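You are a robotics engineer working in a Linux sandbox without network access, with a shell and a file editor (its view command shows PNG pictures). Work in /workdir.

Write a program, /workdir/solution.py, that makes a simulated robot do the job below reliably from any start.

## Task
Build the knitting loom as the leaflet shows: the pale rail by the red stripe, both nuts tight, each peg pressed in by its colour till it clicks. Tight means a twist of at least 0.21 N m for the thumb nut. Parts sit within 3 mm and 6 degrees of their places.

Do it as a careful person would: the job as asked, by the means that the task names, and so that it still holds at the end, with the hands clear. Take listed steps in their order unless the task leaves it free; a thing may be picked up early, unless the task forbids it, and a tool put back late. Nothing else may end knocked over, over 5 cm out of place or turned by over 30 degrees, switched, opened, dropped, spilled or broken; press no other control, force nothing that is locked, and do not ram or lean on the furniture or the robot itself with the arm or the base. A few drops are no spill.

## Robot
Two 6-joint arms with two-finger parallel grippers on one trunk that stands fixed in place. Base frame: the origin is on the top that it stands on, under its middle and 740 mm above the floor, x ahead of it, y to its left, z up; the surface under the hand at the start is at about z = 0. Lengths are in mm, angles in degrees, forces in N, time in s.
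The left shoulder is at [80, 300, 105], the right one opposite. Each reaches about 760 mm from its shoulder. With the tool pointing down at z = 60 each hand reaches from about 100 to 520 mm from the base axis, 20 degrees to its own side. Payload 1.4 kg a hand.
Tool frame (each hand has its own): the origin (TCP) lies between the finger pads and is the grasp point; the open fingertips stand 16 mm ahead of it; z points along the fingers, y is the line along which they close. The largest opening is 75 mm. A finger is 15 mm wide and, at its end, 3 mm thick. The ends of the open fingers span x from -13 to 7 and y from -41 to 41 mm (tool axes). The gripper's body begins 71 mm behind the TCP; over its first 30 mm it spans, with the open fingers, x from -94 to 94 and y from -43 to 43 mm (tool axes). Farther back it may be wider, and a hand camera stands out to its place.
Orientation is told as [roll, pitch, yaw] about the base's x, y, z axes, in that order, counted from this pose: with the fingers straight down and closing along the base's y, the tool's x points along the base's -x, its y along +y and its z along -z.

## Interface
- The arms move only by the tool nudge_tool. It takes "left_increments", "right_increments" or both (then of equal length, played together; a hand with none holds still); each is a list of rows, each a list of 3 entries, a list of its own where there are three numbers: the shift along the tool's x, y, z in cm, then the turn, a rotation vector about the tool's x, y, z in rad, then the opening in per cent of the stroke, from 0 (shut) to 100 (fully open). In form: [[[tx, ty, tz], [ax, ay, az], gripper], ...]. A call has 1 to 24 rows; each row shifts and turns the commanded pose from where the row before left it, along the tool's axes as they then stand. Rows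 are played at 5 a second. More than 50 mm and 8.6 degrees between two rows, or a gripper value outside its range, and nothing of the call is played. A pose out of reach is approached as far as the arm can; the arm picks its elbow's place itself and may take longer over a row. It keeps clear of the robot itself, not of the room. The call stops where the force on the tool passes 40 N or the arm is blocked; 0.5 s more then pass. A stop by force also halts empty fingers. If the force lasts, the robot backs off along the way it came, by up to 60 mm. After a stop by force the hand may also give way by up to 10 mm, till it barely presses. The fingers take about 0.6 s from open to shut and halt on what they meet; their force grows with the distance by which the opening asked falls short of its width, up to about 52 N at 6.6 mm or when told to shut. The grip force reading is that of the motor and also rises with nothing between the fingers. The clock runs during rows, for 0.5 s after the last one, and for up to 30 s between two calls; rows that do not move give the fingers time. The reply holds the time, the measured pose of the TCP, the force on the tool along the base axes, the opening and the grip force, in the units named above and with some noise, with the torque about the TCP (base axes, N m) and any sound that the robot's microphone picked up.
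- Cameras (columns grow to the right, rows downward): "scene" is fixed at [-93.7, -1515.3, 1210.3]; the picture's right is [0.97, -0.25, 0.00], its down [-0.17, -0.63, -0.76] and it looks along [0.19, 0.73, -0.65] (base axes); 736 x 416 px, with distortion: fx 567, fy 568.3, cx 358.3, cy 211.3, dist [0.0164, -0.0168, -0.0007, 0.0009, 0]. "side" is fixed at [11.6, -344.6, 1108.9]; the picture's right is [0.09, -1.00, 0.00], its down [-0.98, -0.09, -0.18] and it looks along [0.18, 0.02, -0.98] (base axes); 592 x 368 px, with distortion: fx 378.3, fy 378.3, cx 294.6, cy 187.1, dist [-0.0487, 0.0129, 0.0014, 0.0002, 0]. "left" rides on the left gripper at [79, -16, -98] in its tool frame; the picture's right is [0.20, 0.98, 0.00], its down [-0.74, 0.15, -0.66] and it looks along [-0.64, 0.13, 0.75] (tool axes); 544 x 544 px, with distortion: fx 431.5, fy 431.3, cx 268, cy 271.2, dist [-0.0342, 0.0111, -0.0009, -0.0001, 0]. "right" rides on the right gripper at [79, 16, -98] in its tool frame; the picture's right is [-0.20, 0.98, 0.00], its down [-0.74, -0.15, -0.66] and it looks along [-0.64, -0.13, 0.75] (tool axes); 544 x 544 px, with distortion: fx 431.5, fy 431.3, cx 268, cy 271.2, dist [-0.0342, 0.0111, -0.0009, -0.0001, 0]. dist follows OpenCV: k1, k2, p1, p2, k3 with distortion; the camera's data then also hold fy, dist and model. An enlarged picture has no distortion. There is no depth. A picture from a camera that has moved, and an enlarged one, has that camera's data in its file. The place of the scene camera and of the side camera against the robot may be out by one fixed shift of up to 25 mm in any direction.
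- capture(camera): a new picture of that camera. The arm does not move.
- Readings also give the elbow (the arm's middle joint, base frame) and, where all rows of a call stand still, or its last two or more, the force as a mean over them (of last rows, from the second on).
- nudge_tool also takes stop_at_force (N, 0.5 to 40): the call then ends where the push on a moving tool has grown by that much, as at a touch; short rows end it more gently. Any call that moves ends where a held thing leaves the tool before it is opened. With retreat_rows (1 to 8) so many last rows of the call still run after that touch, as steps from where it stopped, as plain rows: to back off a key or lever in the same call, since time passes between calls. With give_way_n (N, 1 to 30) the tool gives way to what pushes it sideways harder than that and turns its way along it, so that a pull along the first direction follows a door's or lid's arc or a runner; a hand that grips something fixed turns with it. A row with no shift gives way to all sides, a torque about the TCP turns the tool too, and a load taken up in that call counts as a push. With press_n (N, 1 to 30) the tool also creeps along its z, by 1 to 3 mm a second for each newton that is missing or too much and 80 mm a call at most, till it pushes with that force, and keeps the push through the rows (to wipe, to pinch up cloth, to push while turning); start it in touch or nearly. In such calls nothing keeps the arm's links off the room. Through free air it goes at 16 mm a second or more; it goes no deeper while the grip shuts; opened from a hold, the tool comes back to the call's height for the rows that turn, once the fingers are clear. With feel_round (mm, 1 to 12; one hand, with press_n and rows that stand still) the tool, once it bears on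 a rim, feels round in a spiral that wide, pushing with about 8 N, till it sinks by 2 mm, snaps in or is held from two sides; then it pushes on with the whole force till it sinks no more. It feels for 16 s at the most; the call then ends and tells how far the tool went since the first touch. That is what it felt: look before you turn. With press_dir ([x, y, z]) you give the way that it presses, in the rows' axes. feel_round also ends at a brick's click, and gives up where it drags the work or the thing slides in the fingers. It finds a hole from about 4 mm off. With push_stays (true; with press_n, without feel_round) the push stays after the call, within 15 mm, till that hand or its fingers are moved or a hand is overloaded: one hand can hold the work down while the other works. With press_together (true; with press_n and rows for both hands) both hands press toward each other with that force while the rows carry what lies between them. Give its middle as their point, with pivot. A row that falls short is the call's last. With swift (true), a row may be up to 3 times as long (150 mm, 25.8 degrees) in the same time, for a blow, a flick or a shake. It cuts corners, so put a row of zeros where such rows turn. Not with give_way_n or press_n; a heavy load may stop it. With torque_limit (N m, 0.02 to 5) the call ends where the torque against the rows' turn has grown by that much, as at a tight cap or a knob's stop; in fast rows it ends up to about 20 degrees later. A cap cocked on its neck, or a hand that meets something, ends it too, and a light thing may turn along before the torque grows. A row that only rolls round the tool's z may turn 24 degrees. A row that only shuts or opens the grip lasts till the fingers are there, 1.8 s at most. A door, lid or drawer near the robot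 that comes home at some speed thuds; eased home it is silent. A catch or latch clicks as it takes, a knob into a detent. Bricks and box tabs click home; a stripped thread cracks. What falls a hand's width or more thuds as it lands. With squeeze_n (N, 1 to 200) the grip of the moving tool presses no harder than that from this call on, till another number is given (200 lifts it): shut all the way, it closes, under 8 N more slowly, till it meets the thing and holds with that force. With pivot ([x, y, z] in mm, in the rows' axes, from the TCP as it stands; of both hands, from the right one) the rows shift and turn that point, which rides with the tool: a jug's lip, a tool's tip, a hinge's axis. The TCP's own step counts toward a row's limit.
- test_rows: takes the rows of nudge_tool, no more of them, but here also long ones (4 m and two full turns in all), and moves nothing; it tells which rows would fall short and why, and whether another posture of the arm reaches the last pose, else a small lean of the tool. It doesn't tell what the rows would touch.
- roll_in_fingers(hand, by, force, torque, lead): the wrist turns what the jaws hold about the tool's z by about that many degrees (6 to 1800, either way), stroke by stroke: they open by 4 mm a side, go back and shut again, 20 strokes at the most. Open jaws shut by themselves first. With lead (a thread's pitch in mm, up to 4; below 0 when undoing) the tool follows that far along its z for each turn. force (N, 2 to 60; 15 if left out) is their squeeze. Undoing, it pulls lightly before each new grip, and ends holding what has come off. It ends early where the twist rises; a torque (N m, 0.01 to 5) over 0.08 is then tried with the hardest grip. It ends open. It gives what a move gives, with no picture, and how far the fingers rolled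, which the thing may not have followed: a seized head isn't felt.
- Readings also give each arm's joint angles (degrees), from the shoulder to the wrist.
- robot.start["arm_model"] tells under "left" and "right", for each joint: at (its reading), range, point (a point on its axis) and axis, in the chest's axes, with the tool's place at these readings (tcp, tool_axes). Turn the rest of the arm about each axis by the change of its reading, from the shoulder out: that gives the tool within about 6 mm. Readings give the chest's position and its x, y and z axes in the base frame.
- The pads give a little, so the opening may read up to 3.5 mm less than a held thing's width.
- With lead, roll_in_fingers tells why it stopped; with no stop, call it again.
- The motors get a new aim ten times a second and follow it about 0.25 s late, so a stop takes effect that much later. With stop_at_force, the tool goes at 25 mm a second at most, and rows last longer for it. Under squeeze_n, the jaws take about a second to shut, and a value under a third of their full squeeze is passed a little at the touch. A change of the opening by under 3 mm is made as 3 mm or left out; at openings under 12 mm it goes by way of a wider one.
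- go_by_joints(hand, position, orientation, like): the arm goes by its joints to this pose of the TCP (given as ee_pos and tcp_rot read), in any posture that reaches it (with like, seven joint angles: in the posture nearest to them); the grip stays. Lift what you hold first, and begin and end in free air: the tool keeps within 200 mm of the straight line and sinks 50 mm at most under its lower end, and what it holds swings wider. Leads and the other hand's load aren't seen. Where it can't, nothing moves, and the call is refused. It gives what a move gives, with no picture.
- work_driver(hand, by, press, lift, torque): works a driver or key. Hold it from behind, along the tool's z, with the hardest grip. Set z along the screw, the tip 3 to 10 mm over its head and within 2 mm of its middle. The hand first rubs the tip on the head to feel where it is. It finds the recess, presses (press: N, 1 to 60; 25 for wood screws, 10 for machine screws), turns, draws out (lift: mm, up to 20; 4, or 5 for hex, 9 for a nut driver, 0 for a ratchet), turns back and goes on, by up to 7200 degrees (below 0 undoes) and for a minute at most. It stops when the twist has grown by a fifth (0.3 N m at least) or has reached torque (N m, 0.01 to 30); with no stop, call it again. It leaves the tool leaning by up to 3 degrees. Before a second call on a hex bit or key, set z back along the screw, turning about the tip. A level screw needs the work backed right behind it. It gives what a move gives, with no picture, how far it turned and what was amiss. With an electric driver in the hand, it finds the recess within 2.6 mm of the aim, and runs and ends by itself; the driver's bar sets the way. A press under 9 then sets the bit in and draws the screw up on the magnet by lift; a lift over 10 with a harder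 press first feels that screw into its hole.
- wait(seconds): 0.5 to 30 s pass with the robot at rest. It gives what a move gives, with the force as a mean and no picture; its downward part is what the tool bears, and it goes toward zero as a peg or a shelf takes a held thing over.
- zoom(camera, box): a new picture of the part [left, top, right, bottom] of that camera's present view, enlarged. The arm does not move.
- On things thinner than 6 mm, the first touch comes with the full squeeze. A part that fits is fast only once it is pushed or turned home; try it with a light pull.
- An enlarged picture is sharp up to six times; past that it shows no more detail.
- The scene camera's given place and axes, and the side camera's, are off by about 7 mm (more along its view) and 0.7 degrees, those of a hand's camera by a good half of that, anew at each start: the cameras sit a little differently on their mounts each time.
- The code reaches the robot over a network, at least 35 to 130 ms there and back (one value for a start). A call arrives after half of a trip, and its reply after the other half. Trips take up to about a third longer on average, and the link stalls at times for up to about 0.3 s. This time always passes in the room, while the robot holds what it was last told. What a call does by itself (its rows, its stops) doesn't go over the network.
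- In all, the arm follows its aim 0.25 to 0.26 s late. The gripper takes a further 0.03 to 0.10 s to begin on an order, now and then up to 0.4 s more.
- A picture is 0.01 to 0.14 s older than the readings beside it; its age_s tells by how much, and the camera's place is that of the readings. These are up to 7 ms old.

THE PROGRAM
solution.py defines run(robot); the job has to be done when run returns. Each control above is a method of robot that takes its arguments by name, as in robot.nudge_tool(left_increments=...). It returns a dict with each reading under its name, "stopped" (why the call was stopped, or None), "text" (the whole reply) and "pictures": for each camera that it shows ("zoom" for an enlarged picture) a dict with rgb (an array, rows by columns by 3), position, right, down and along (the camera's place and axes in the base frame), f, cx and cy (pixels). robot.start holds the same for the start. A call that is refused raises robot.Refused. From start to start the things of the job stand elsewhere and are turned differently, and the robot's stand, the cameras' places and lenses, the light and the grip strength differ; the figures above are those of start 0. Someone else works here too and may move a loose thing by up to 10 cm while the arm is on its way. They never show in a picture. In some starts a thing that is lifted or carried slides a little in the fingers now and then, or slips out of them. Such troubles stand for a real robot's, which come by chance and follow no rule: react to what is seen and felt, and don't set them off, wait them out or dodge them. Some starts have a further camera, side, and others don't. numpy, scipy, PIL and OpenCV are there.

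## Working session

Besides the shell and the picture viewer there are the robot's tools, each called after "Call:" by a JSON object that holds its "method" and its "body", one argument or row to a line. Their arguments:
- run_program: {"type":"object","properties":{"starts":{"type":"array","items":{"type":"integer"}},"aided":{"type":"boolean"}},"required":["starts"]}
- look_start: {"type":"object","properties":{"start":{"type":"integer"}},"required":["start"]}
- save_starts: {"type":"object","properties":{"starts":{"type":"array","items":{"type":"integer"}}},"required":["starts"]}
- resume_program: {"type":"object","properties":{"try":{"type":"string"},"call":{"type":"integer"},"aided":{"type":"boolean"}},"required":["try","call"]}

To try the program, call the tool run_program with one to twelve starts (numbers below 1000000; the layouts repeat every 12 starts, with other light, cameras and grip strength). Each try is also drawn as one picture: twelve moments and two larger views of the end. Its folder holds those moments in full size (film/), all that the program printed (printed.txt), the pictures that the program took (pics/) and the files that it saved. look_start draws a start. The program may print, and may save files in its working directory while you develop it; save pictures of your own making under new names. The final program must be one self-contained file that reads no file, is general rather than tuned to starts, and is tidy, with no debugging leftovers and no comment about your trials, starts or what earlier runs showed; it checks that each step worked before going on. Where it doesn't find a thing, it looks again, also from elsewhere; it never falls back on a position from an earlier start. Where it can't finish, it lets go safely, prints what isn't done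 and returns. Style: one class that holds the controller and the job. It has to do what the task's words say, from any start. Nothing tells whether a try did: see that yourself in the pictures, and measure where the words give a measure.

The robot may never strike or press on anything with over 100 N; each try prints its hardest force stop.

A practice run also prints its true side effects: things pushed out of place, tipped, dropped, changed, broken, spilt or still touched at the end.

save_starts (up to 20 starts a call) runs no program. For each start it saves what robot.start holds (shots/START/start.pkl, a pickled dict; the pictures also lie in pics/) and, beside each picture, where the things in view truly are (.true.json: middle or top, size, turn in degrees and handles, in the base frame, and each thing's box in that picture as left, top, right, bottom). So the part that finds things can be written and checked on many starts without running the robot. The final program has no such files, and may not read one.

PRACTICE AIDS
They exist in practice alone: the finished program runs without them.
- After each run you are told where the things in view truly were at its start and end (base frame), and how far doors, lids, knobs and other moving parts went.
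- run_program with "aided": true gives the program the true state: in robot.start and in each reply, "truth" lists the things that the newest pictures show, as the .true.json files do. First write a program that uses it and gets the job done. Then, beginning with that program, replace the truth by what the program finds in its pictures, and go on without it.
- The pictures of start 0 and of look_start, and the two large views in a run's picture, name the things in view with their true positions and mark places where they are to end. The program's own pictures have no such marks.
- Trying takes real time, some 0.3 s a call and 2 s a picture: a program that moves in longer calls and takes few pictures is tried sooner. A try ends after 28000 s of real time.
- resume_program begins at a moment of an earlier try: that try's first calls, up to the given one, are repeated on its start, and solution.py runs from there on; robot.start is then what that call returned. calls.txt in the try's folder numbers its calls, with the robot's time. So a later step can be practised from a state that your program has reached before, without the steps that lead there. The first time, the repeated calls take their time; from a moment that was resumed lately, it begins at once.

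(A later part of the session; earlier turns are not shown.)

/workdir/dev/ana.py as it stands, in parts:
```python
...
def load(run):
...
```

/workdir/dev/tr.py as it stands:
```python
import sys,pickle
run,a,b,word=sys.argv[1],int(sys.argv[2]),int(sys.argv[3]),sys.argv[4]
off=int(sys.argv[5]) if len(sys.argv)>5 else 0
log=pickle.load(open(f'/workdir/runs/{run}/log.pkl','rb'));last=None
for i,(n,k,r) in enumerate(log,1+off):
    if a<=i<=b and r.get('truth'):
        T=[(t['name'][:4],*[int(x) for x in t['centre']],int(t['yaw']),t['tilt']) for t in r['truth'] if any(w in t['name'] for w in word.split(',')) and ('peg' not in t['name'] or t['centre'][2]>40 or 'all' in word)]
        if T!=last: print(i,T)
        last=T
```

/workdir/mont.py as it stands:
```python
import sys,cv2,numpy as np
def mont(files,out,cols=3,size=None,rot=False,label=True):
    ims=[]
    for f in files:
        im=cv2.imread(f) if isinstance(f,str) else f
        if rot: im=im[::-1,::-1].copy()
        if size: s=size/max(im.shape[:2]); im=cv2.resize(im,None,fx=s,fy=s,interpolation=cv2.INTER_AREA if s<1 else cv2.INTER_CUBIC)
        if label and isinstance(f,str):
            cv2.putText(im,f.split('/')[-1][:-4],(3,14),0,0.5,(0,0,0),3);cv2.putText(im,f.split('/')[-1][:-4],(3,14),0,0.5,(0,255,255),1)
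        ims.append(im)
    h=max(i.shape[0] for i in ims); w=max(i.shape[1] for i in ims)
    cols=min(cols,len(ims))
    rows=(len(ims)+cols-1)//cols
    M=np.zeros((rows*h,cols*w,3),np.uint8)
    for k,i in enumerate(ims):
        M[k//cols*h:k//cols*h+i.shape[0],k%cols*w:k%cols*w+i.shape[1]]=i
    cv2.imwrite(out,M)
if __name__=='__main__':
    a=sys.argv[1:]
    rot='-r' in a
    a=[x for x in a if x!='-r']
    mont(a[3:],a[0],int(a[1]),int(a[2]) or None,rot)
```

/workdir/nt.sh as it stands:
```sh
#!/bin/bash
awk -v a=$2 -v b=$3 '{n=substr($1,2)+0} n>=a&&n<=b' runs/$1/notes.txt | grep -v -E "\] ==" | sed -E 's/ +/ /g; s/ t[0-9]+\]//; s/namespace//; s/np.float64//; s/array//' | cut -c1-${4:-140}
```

View /workdir/v/a.png

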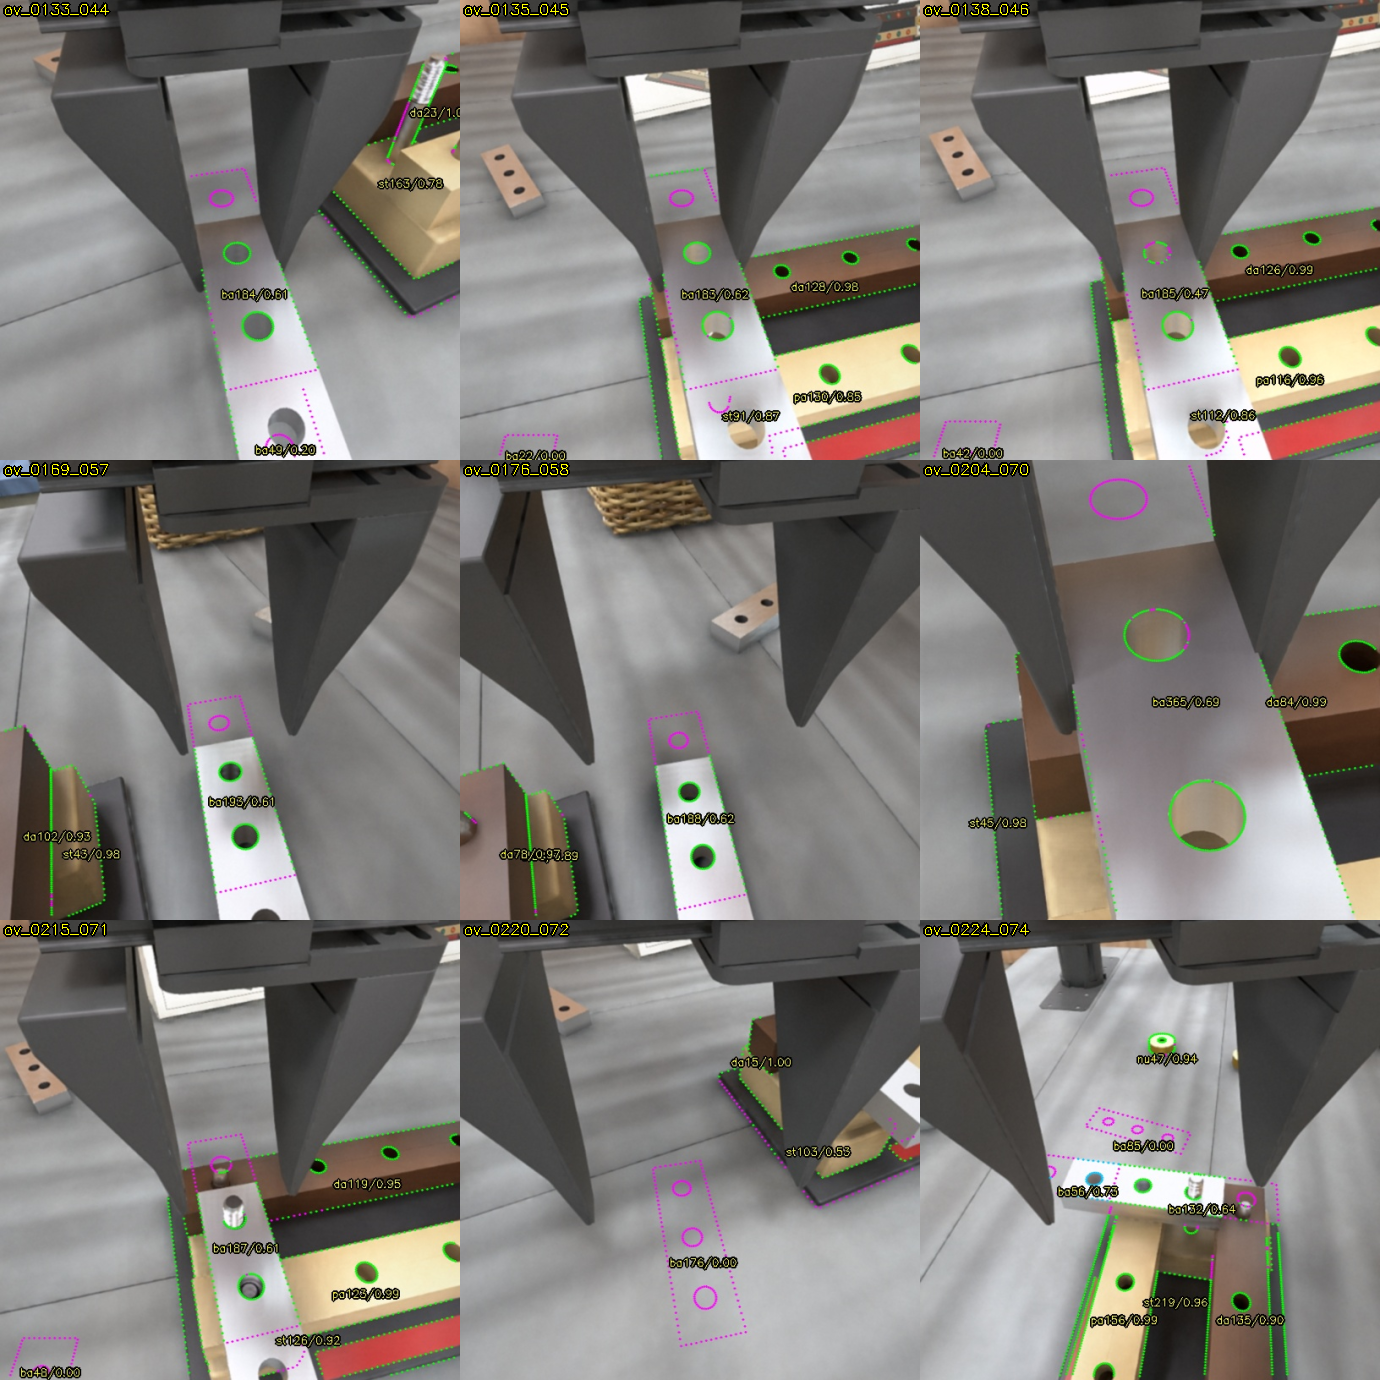

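```bash
cd /workdir && python3 mont.py v/a.png 3 460 runs/025_start137/ov_0048_0{02,03,04,05,14,15}.jpg runs/025_start138/ov_0048_0{10,11,12}.jpg; ./nt.sh 025_start136 960 995 220 | head -14; echo; ./nt.sh 025_start138 48 80 150; ./nt.sh 025_start138 1515 1545 150; echo; ./nt.sh 025_start140 150 200 150; echo;  ./nt.sh 025_start142 785 800 170; ./nt.sh 025_start143 240 300 200;  ./nt.sh 025_start143 940 955 170; ./nt.sh 025_start134 675 700 170
```

```text
[960 press 3.04 [-0.06 0.01 4.75 0.23 -0.12] [-0.43 -0.12 0.07] 11.0
[961 press 1.54 [ 0.02 0.25 4.19 -0.07 -0.14] [-0.54 -0.05 0.08] 13.3
[962 press 0.04 [ 0.2 -0.34 2.01 0.03 -0.13] [-0.5 -0.14 0.08] 10.4
[963 !! nudge_tool ['heard: snap']
[963 press -1.46 [ 0.18 0.53 0.48 -0.07 -0.14] [-0.66 0.17 0.1 ] 13.8
[967 left teal True True [-0.12 0.01 1.25 -0.1 -0.19 -0. ]
[967 STEP peg 5 of the pale rail
[971 pick orange [ 142.23 -387.56 6.87] 6.59 (spot=(0, 0, 28.0), heading=270, width=56, lean=-15, opening=70, direct=False, cost=1.5)
[972 !! nudge_tool ["stopped in row 24 (right hand): the arm was blocked (arm near the robot's body); the commanded pose is now the measured one"]
[972 TROUBLE stopped in row 24 (right hand): the arm was blocked (arm near the robot's body); the commanded pose is now the measured one
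[993 TROUBLE the fingers can't get at a part

[48 survey {'stand': 1, 'holder': 1, 'pale': 1, 'dark': 1, 'bar': 2, 'nut': 2, 'orange': 5, 'teal': 4}
[48 STEP pale rail
[55 pick pale [ 388.01 -173.2 11. ] 0.46 (spot=(0, 0, 9.5), heading=0, width=26, lean=0, opening=40, direct=True, cost=0.0)
[64 at grip [-0.41 1.02 0.13 0.09 -0.17 0.1 ] [-0.3, 0.4, 1.3]
[69 TROUBLE the held part doesn't show in the fingers
[70 !! nudge_tool ['stopped in row 1 (right hand): the held thing left the tool; the commanded pose is now the measured one']
[70 TROUBLE stopped in row 1 (right hand): the held thing left the tool; the commanded pose is now the measured one
[1518 !! nudge_tool ['right hand out of reach, approached as far as the arm can: row 18 (row 18: joint 4 at its end (1 is at the shoulder); short by 2
[1525 pick teal [ 350.86 -749.72 6.85] 6.96 (spot=([ 0., 0., 51.]), heading=180, width=16, lean=28, opening=30, direct=False, cost=(0.9333333333333333
[1529 !! nudge_tool ["right hand out of reach, approached as far as the arm can: row 14 (row 14: the arm can't take that pose from this posture; short
[1531 TROUBLE a teal part was not where it had been
[1535 pick teal [ 350.97 -749.4 6.84] 6.96 (spot=([ 0., 0., 51.]), heading=180, width=16, lean=28, opening=30, direct=False, cost=(0.9333333333333333)
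[1541 TROUBLE a teal part was not where it had been
[1545 pick teal [ 351.03 -749.31 6.84] 6.96 (spot=([ 0., 0., 51.]), heading=180, width=16, lean=28, opening=30, direct=False, cost=(0.9333333333333333

[152 surprise stand table 12.01 52 1.0 [-0.55 1.33 -0.4 0.1 0.04 0.18]
[155 at grip [ 0.64 -0.41 0.26 -0.17 -0.19 0.09] [-0.1, -0.2, 2.0]
[158 held 25.2 [-0.8 0.42 9.27] [ 0. -0.01 -1. ]
[159 !! nudge_tool ['stopped in row 5 (right hand): the held thing left the tool; the commanded pose is now the measured one']
[159 TROUBLE stopped in row 5 (right hand): the held thing left the tool; the commanded pose is now the measured one
[167 pick bar [248.96 27.47 7. ] 0.58 (spot=(0, 0, 9.5), heading=0, width=26, lean=0, opening=40, direct=True, cost=0.0)
[170 TROUBLE a bar part has moved
[175 pick bar [253.48 106.06 7.01] 1.54 (spot=(0, 0, 9.5), heading=0, width=26, lean=0, opening=40, direct=True, cost=0.0)
[178 surprise bar table 20.7 414 1.0 [ 0.38 0.53 0.18 -0.01 0.01 0. ]
[178 surprise nut table 16.17 105 0.76 [ 0.51 0.46 0.08 -0.02 0. 2.62]
[178 TROUBLE a bar part has moved
[184 pick bar [253.66 124.96 7.04] 0.87 (spot=(0, 0, 9.5), heading=180, width=26, lean=0, opening=40, direct=True, cost=0.0)
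[197 at grip [ 0.2 -0.15 -0.36 0.16 -0.05 -0.03] [-1.1, -1.0, 1.1]
[200 held 25.2 [0.57 0.27 8.82] [-0. 0. -1.]

[786 held 15.0 [ 0.16 -0.27 8.9 ] [-1. -0.02 -0.05]
[795 TROUBLE a pose is out of reach
[800 surprise orange hand 25.71 178 0.56 [-0.1 -1.66 0.84 0.91 0.71 1.06]
[800 swivel [80. 0. 0.] [ 0.12 -0.75 8.82] [-1. 0.01 -0.04]
[240 in bar [ 0.61 0.42 23.16 -0.17 0.07] -0.6
[241 in bar [ 0.4 -0.04 21.56 -0.17 0.07] -0.9
[242 down [ 0.21 -0.31 0.06 -0.08 0.06] 5.8
[246 left bar True True [ 0.12 -0.68 0.26 -0.06 -0.16 -0.11]
[246 STEP left thumb nut
[252 pick nut [ 57.73 142.64 7.49] 0.39 (spot=([ 0., 0., 12.]), heading=20, width=29.5, lean=0, opening=43.5, direct=True, cost=(0.0))
[256 !! nudge_tool ["right hand out of reach, approached as far as the arm can: row 2 (row 2: the arm would meet the robot's body; short by 9.0 mm and 0.0 degrees)"]
[256 TROUBLE the robot's body is in the arm's way
[268 pick nut [ 57.84 142.63 7.5 ] 3.67 (spot=([ 0., 0., 12.]), heading=0, width=29.5, lean=0, opening=43.5, direct=True, cost=(0.0))
[272 !! nudge_tool ["right hand out of reach, approached as far as the arm can: row 2 (row 2: the arm would meet the robot's body; short by 9.0 mm and 0.0 degrees)"]
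[272 TROUBLE the robot's body is in the arm's way
[290 pick nut [390.65 144.85 7.46] 4.94 (spot=([ 0., 0., 12.]), heading=60, width=29.5, lean=28, opening=43.5, direct=False, cost=(0.9333333333333333))
[948 TROUBLE a pose is out of reach
[953 swivel [80. 0. 0.] [ 0.61 -0.44 9.63] [-1. -0.02 -0.05]
[675 left orange True True [-0.04 0.08 1.21 -0.32 -0.13 0. ]
[675 STEP peg 2 of the pale rail
[679 pick teal [ 167.67 -551.85 6.87] 1.07 (spot=([ 0., 0., 51.]), heading=0, width=16, lean=0, opening=30, direct=True, cost=(0.0))
[685 TROUBLE a teal part was not where it had been
[692 pick teal [ 173.03 -496.95 6.85] 1.1 (spot=([ 0., 0., 51.]), heading=0, width=16, lean=0, opening=30, direct=True, cost=(0.0))
```

View /workdir/v/a.png

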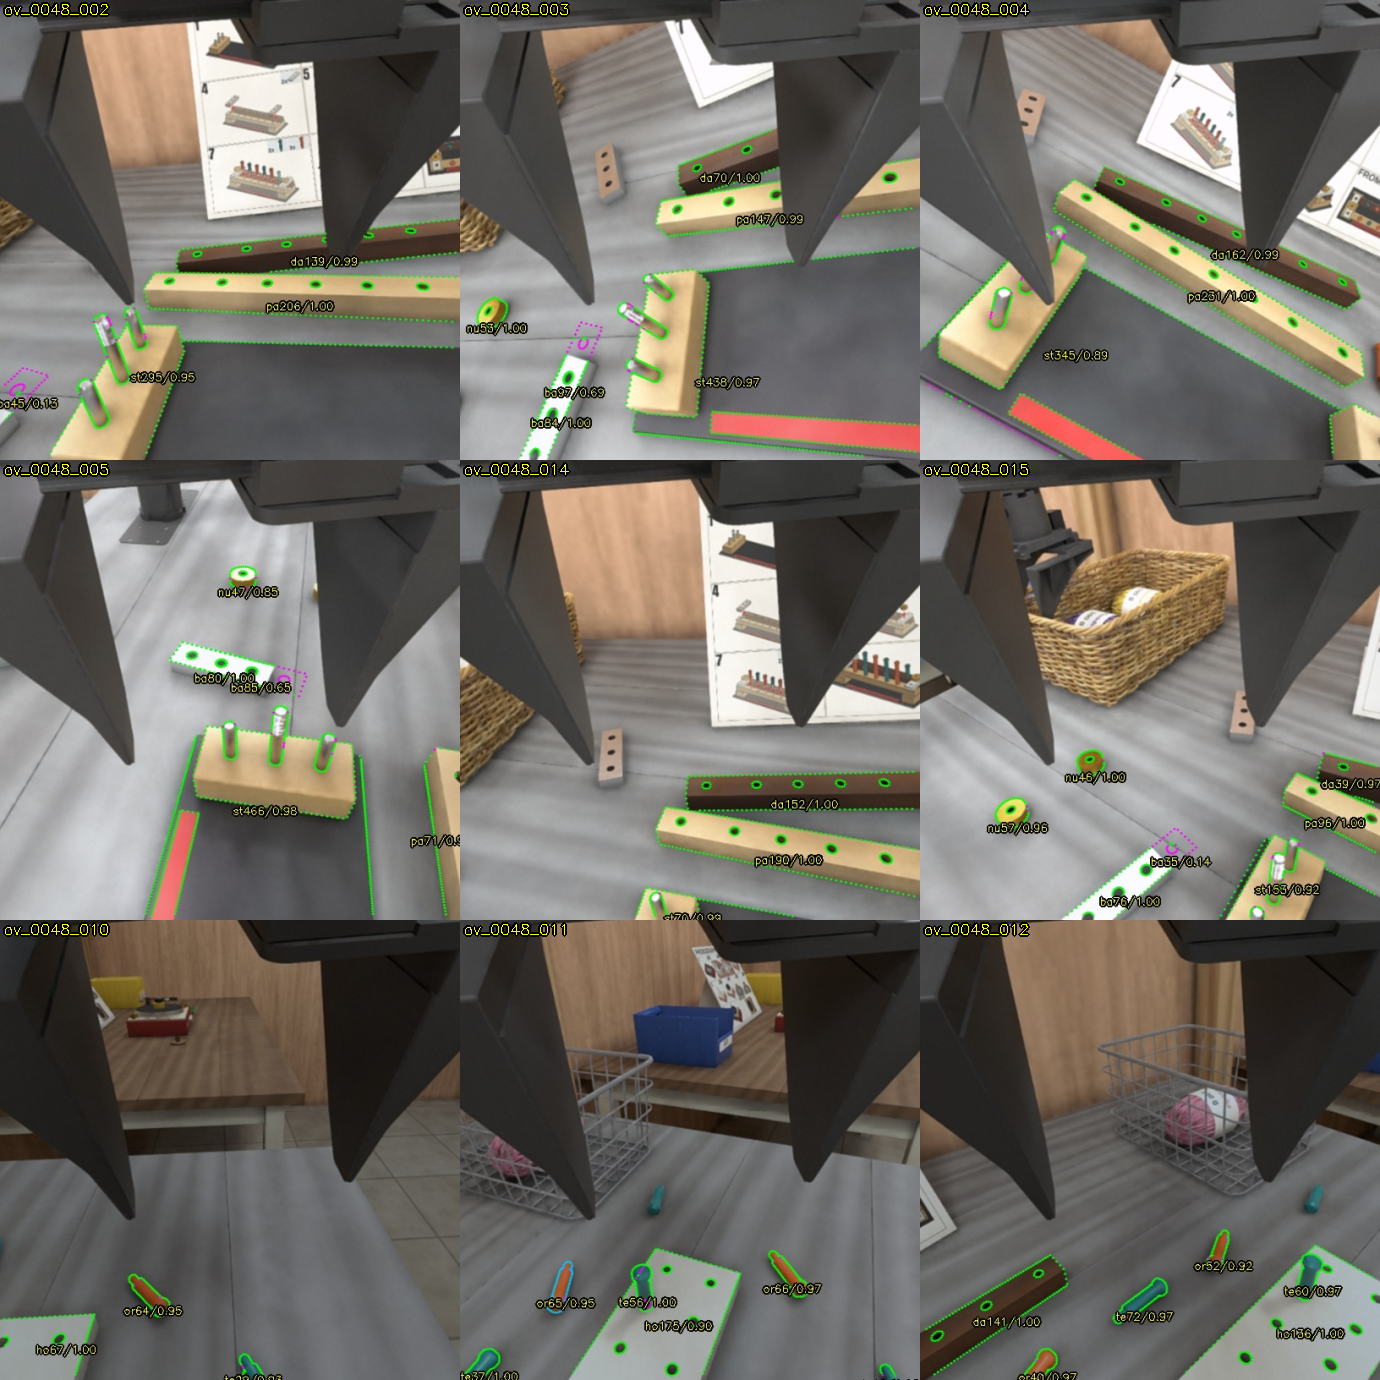

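```bash
cd /workdir && python3 - <<'E'
import pickle,re,collections
def L(s): return pickle.load(open(f'/workdir/runs/025_start{s}/log.pkl','rb'))
def sh(s,a,b,w=330):
    log=L(s);print('#',s)
    for i in range(a,b+1):
        n,k,r=log[i-1]
        if n=='test_rows': print(i,'T',r['text'].replace('right hand would fall short: ','').replace('the arm would meet the ','')[:w])
        elif n=='nudge_tool': print(i,len(k['right_increments']),r['right_ee_pos'],r['right_joint angles'],[l[50:w] for l in r['text'].split('\n') if 'out of reach' in l])
sh(143,246,256);sh(136,966,982,170);sh(142,785,790,200);sh(138,1516,1533,220)
log=L(138);print([i+1 for i,(n,k,r) in enumerate(log) if n=='nudge_tool' and 'out of reach' in r['text']])
E
```

```text
# 143
247 T every row is in reach
248 T every row is in reach
249 T every row is in reach
250 T every row is in reach
251 T every row is in reach
252 T every row is in reach
253 21 [57.3, 146.9, 82.6] [85.0, 44.9, 0.0, 51.8, 81.1, 89.0, 61.8] []
256 3 [58.7, 145.7, 72.2] [84.8, 44.8, 0.0, 54.4, 79.1, 89.0, 61.8] ["arm can: row 2 (row 2: the arm would meet the robot's body; short by 9.0 mm and 0.0 degrees)"]
# 136
966 3 [254.2, -203.2, 136.2] [27.3, -7.6, 0.0, 108.5, 73.5, 91.4, 1.3] []
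968 T row 6, 7, 8 (row 6: robot's body; short by 10.0 mm and 7.0 degrees; another posture of the arm reaches the last pose)
969 T every row is in reach
970 T row 6, 7, 8 (row 6: robot's body; short by 10.0 mm and 7.0 degrees; another posture of the arm reaches the last pose)
971 T every row is in reach
972 24 [136.1, -397.9, 73.5] [-66.8, -11.4, 0.0, 130.4, 73.9, 86.3, 28.2] []
973 3 [136.1, -397.9, 73.5] [-66.8, -11.4, 0.0, 130.4, 73.9, 86.3, 28.2] []
974 2 [136.1, -397.9, 73.5] [-66.8, -11.4, 0.0, 130.4, 73.9, 86.3, 28.2] []
975 9 [136.5, -399.5, 108.2] [-66.6, -32.9, 0.0, 131.3, 73.8, 86.6, 28.5] []
976 T row 5, 6, 7, 8 (row 5: robot's body; short by 2.0 mm and 4.0 degrees; no clear posture reaches the last pose from here)
977 T row 8 (row 8: robot's body; short by 53.0 mm and 0.0 degrees; no clear posture reaches the last pose from here)
978 T row 5, 6, 7, 8 (row 5: robot's body; short by 2.0 mm and 4.0 degrees; no clear posture reaches the last pose from here)
979 T row 8 (row 8: robot's body; short by 50.0 mm and 0.0 degrees; no clear posture reaches the last pose from here)
980 T row 7, 8 (row 7: robot's body; short by 5.0 mm and 3.0 degrees; no clear posture reaches the last pose from here)
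981 T row 7, 8 (row 7: robot's body; short by 4.0 mm and 2.0 degrees; no clear posture reaches the last pose from here)
982 T row 5, 6, 7, 8 (row 5: robot's body; short by 2.0 mm and 4.0 degrees; no clear posture reaches the last pose from here)
# 142
785 3 [169.0, -379.0, 50.2] [-50.7, -25.7, 0.0, 141.4, 61.7, 88.3, 41.7] []
787 T row 1, 2 (row 1: robot's body; short by 23.0 mm and 20.0 degrees; another posture of the arm reaches the last pose)
788 T row 1, 2 (row 1: robot's body; short by 23.0 mm and 20.0 degrees; another posture of the arm reaches the last pose)
789 T row 1, 2 (row 1: robot's body; short by 23.0 mm and 20.0 degrees; another posture of the arm reaches the last pose)
790 T row 1, 2 (row 1: robot's body; short by 23.0 mm and 20.0 degrees; another posture of the arm reaches the last pose)
# 138
1516 16 [166.4, -42.7, 242.6] [68.0, 1.5, 0.0, 74.8, 86.8, 89.8, -3.5] []
1518 22 [187.6, -445.3, 198.0] [-49.3, -11.3, 0.0, 97.1, 87.4, 91.3, 7.3] ['arm can: row 18 (row 18: joint 4 at its end (1 is at the shoulder); short by 23.0 mm and 8.0 degrees)']
1520 6 [299.2, -451.0, 261.7] [-31.6, 0.7, 0.0, 71.3, 87.0, 92.6, 5.5] []
1522 6 [212.2, -526.2, 261.1] [-55.5, -1.7, 0.0, 73.9, 86.7, 92.6, 6.0] []
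1524 T row 5, 6, 7, 8 (row 5: joint 4 at its end (1 is at the shoulder); short by 65.0 mm and 2.0 degrees; no clear posture reaches the last pose from here; it does with the tool turned by [-3.0, -14.0, 3.0] degrees about the b
1525 T every row is in reach
1526 11 [485.8, -591.0, 102.9] [-33.1, 39.6, 0.0, 58.2, 54.1, 98.7, 18.3] []
1529 16 [576.7, -470.0, 152.8] [-16.4, 54.7, 0.0, 20.0, 74.4, 100.9, 19.5] ["arm can: row 14 (row 14: the arm can't take that pose from this posture; short by 8.0 mm and 1.0 degrees)"]
1530 11 [283.2, -465.4, 250.3] [-35.5, -2.2, 0.0, 77.2, 83.6, 92.9, 4.5] []
1532 3 [283.2, -465.3, 250.3] [-35.5, -2.2, 0.0, 77.2, 83.6, 92.9, 4.4] []
1533 2 [283.2, -465.3, 250.3] [-35.5, -2.2, 0.0, 77.2, 83.6, 92.9, 4.4] []
[1498, 1502, 1518, 1529]
```

```bash
cd /workdir && python3 dev/tr.py 025_start140 150 200 clamp; python3 dev/tr.py 025_start138 60 90 pale; python3 - <<'E'
import pickle,numpy as np
log=pickle.load(open('/workdir/runs/025_start138/log.pkl','rb'))
for i in range(990,1520):
    n,k,r=log[i]
    if n=='nudge_tool' and log[i+1][0]=='capture':
        j=r['right_joint angles']
        if j[5]<78 and j[0]>-10: print(i+1,j)
E
python3 mont.py v/a.png 4 400 runs/025_start140/ov_01{6,7}*.jpg; ls runs/025_start140/ov_01{6,7}*.jpg | wc -l
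```

```text
150 [('clam', 390, 52, 7, -69, 0), ('clam', 266, 15, 7, -123, 0)]
157 [('clam', 390, 52, 7, -69, 0), ('clam', 265, 15, 36, -123, 0)]
159 [('clam', 390, 52, 7, -69, 0), ('clam', 268, 26, 7, -114, 0)]
168 [('clam', 390, 52, 7, -69, 0), ('clam', 272, 105, 7, -106, 0)]
169 [('clam', 390, 52, 7, -69, 0), ('clam', 272, 106, 7, -106, 0)]
170 [('clam', 390, 52, 7, -69, 0), ('clam', 273, 123, 7, -107, 0)]
199 [('clam', 390, 52, 7, -69, 0), ('clam', 274, 125, 38, -107, 0)]
200 [('clam', 390, 52, 7, -69, 0), ('clam', 274, 124, 38, -107, 0)]
60 [('pale', 384, -166, 11, -86, 0)]
65 [('pale', 383, -166, 11, -86, 0)]
66 [('pale', 379, -164, 11, -83, 0)]
1005 [8.6, 0.3, 0.0, 101.5, 84.2, 66.3, -17.9]
1058 [8.8, 0.4, 0.0, 101.1, 84.3, 66.5, -17.2]
1111 [9.1, 0.3, 0.0, 101.3, 84.4, 66.5, -17.0]
1164 [9.0, 0.5, 0.0, 100.6, 84.8, 66.7, -16.6]
1217 [9.0, 0.5, 0.0, 100.5, 84.9, 66.6, -16.6]
1270 [8.9, 0.3, 0.0, 100.6, 85.1, 66.5, -16.5]
1323 [9.0, 0.1, 0.0, 100.5, 85.1, 66.7, -15.7]
1376 [8.9, -0.1, 0.0, 100.7, 85.2, 66.6, -15.8]
1429 [9.1, -0.1, 0.0, 100.4, 85.4, 66.7, -14.9]
1482 [8.9, -0.1, 0.0, 100.3, 85.7, 66.7, -15.1]
5
```

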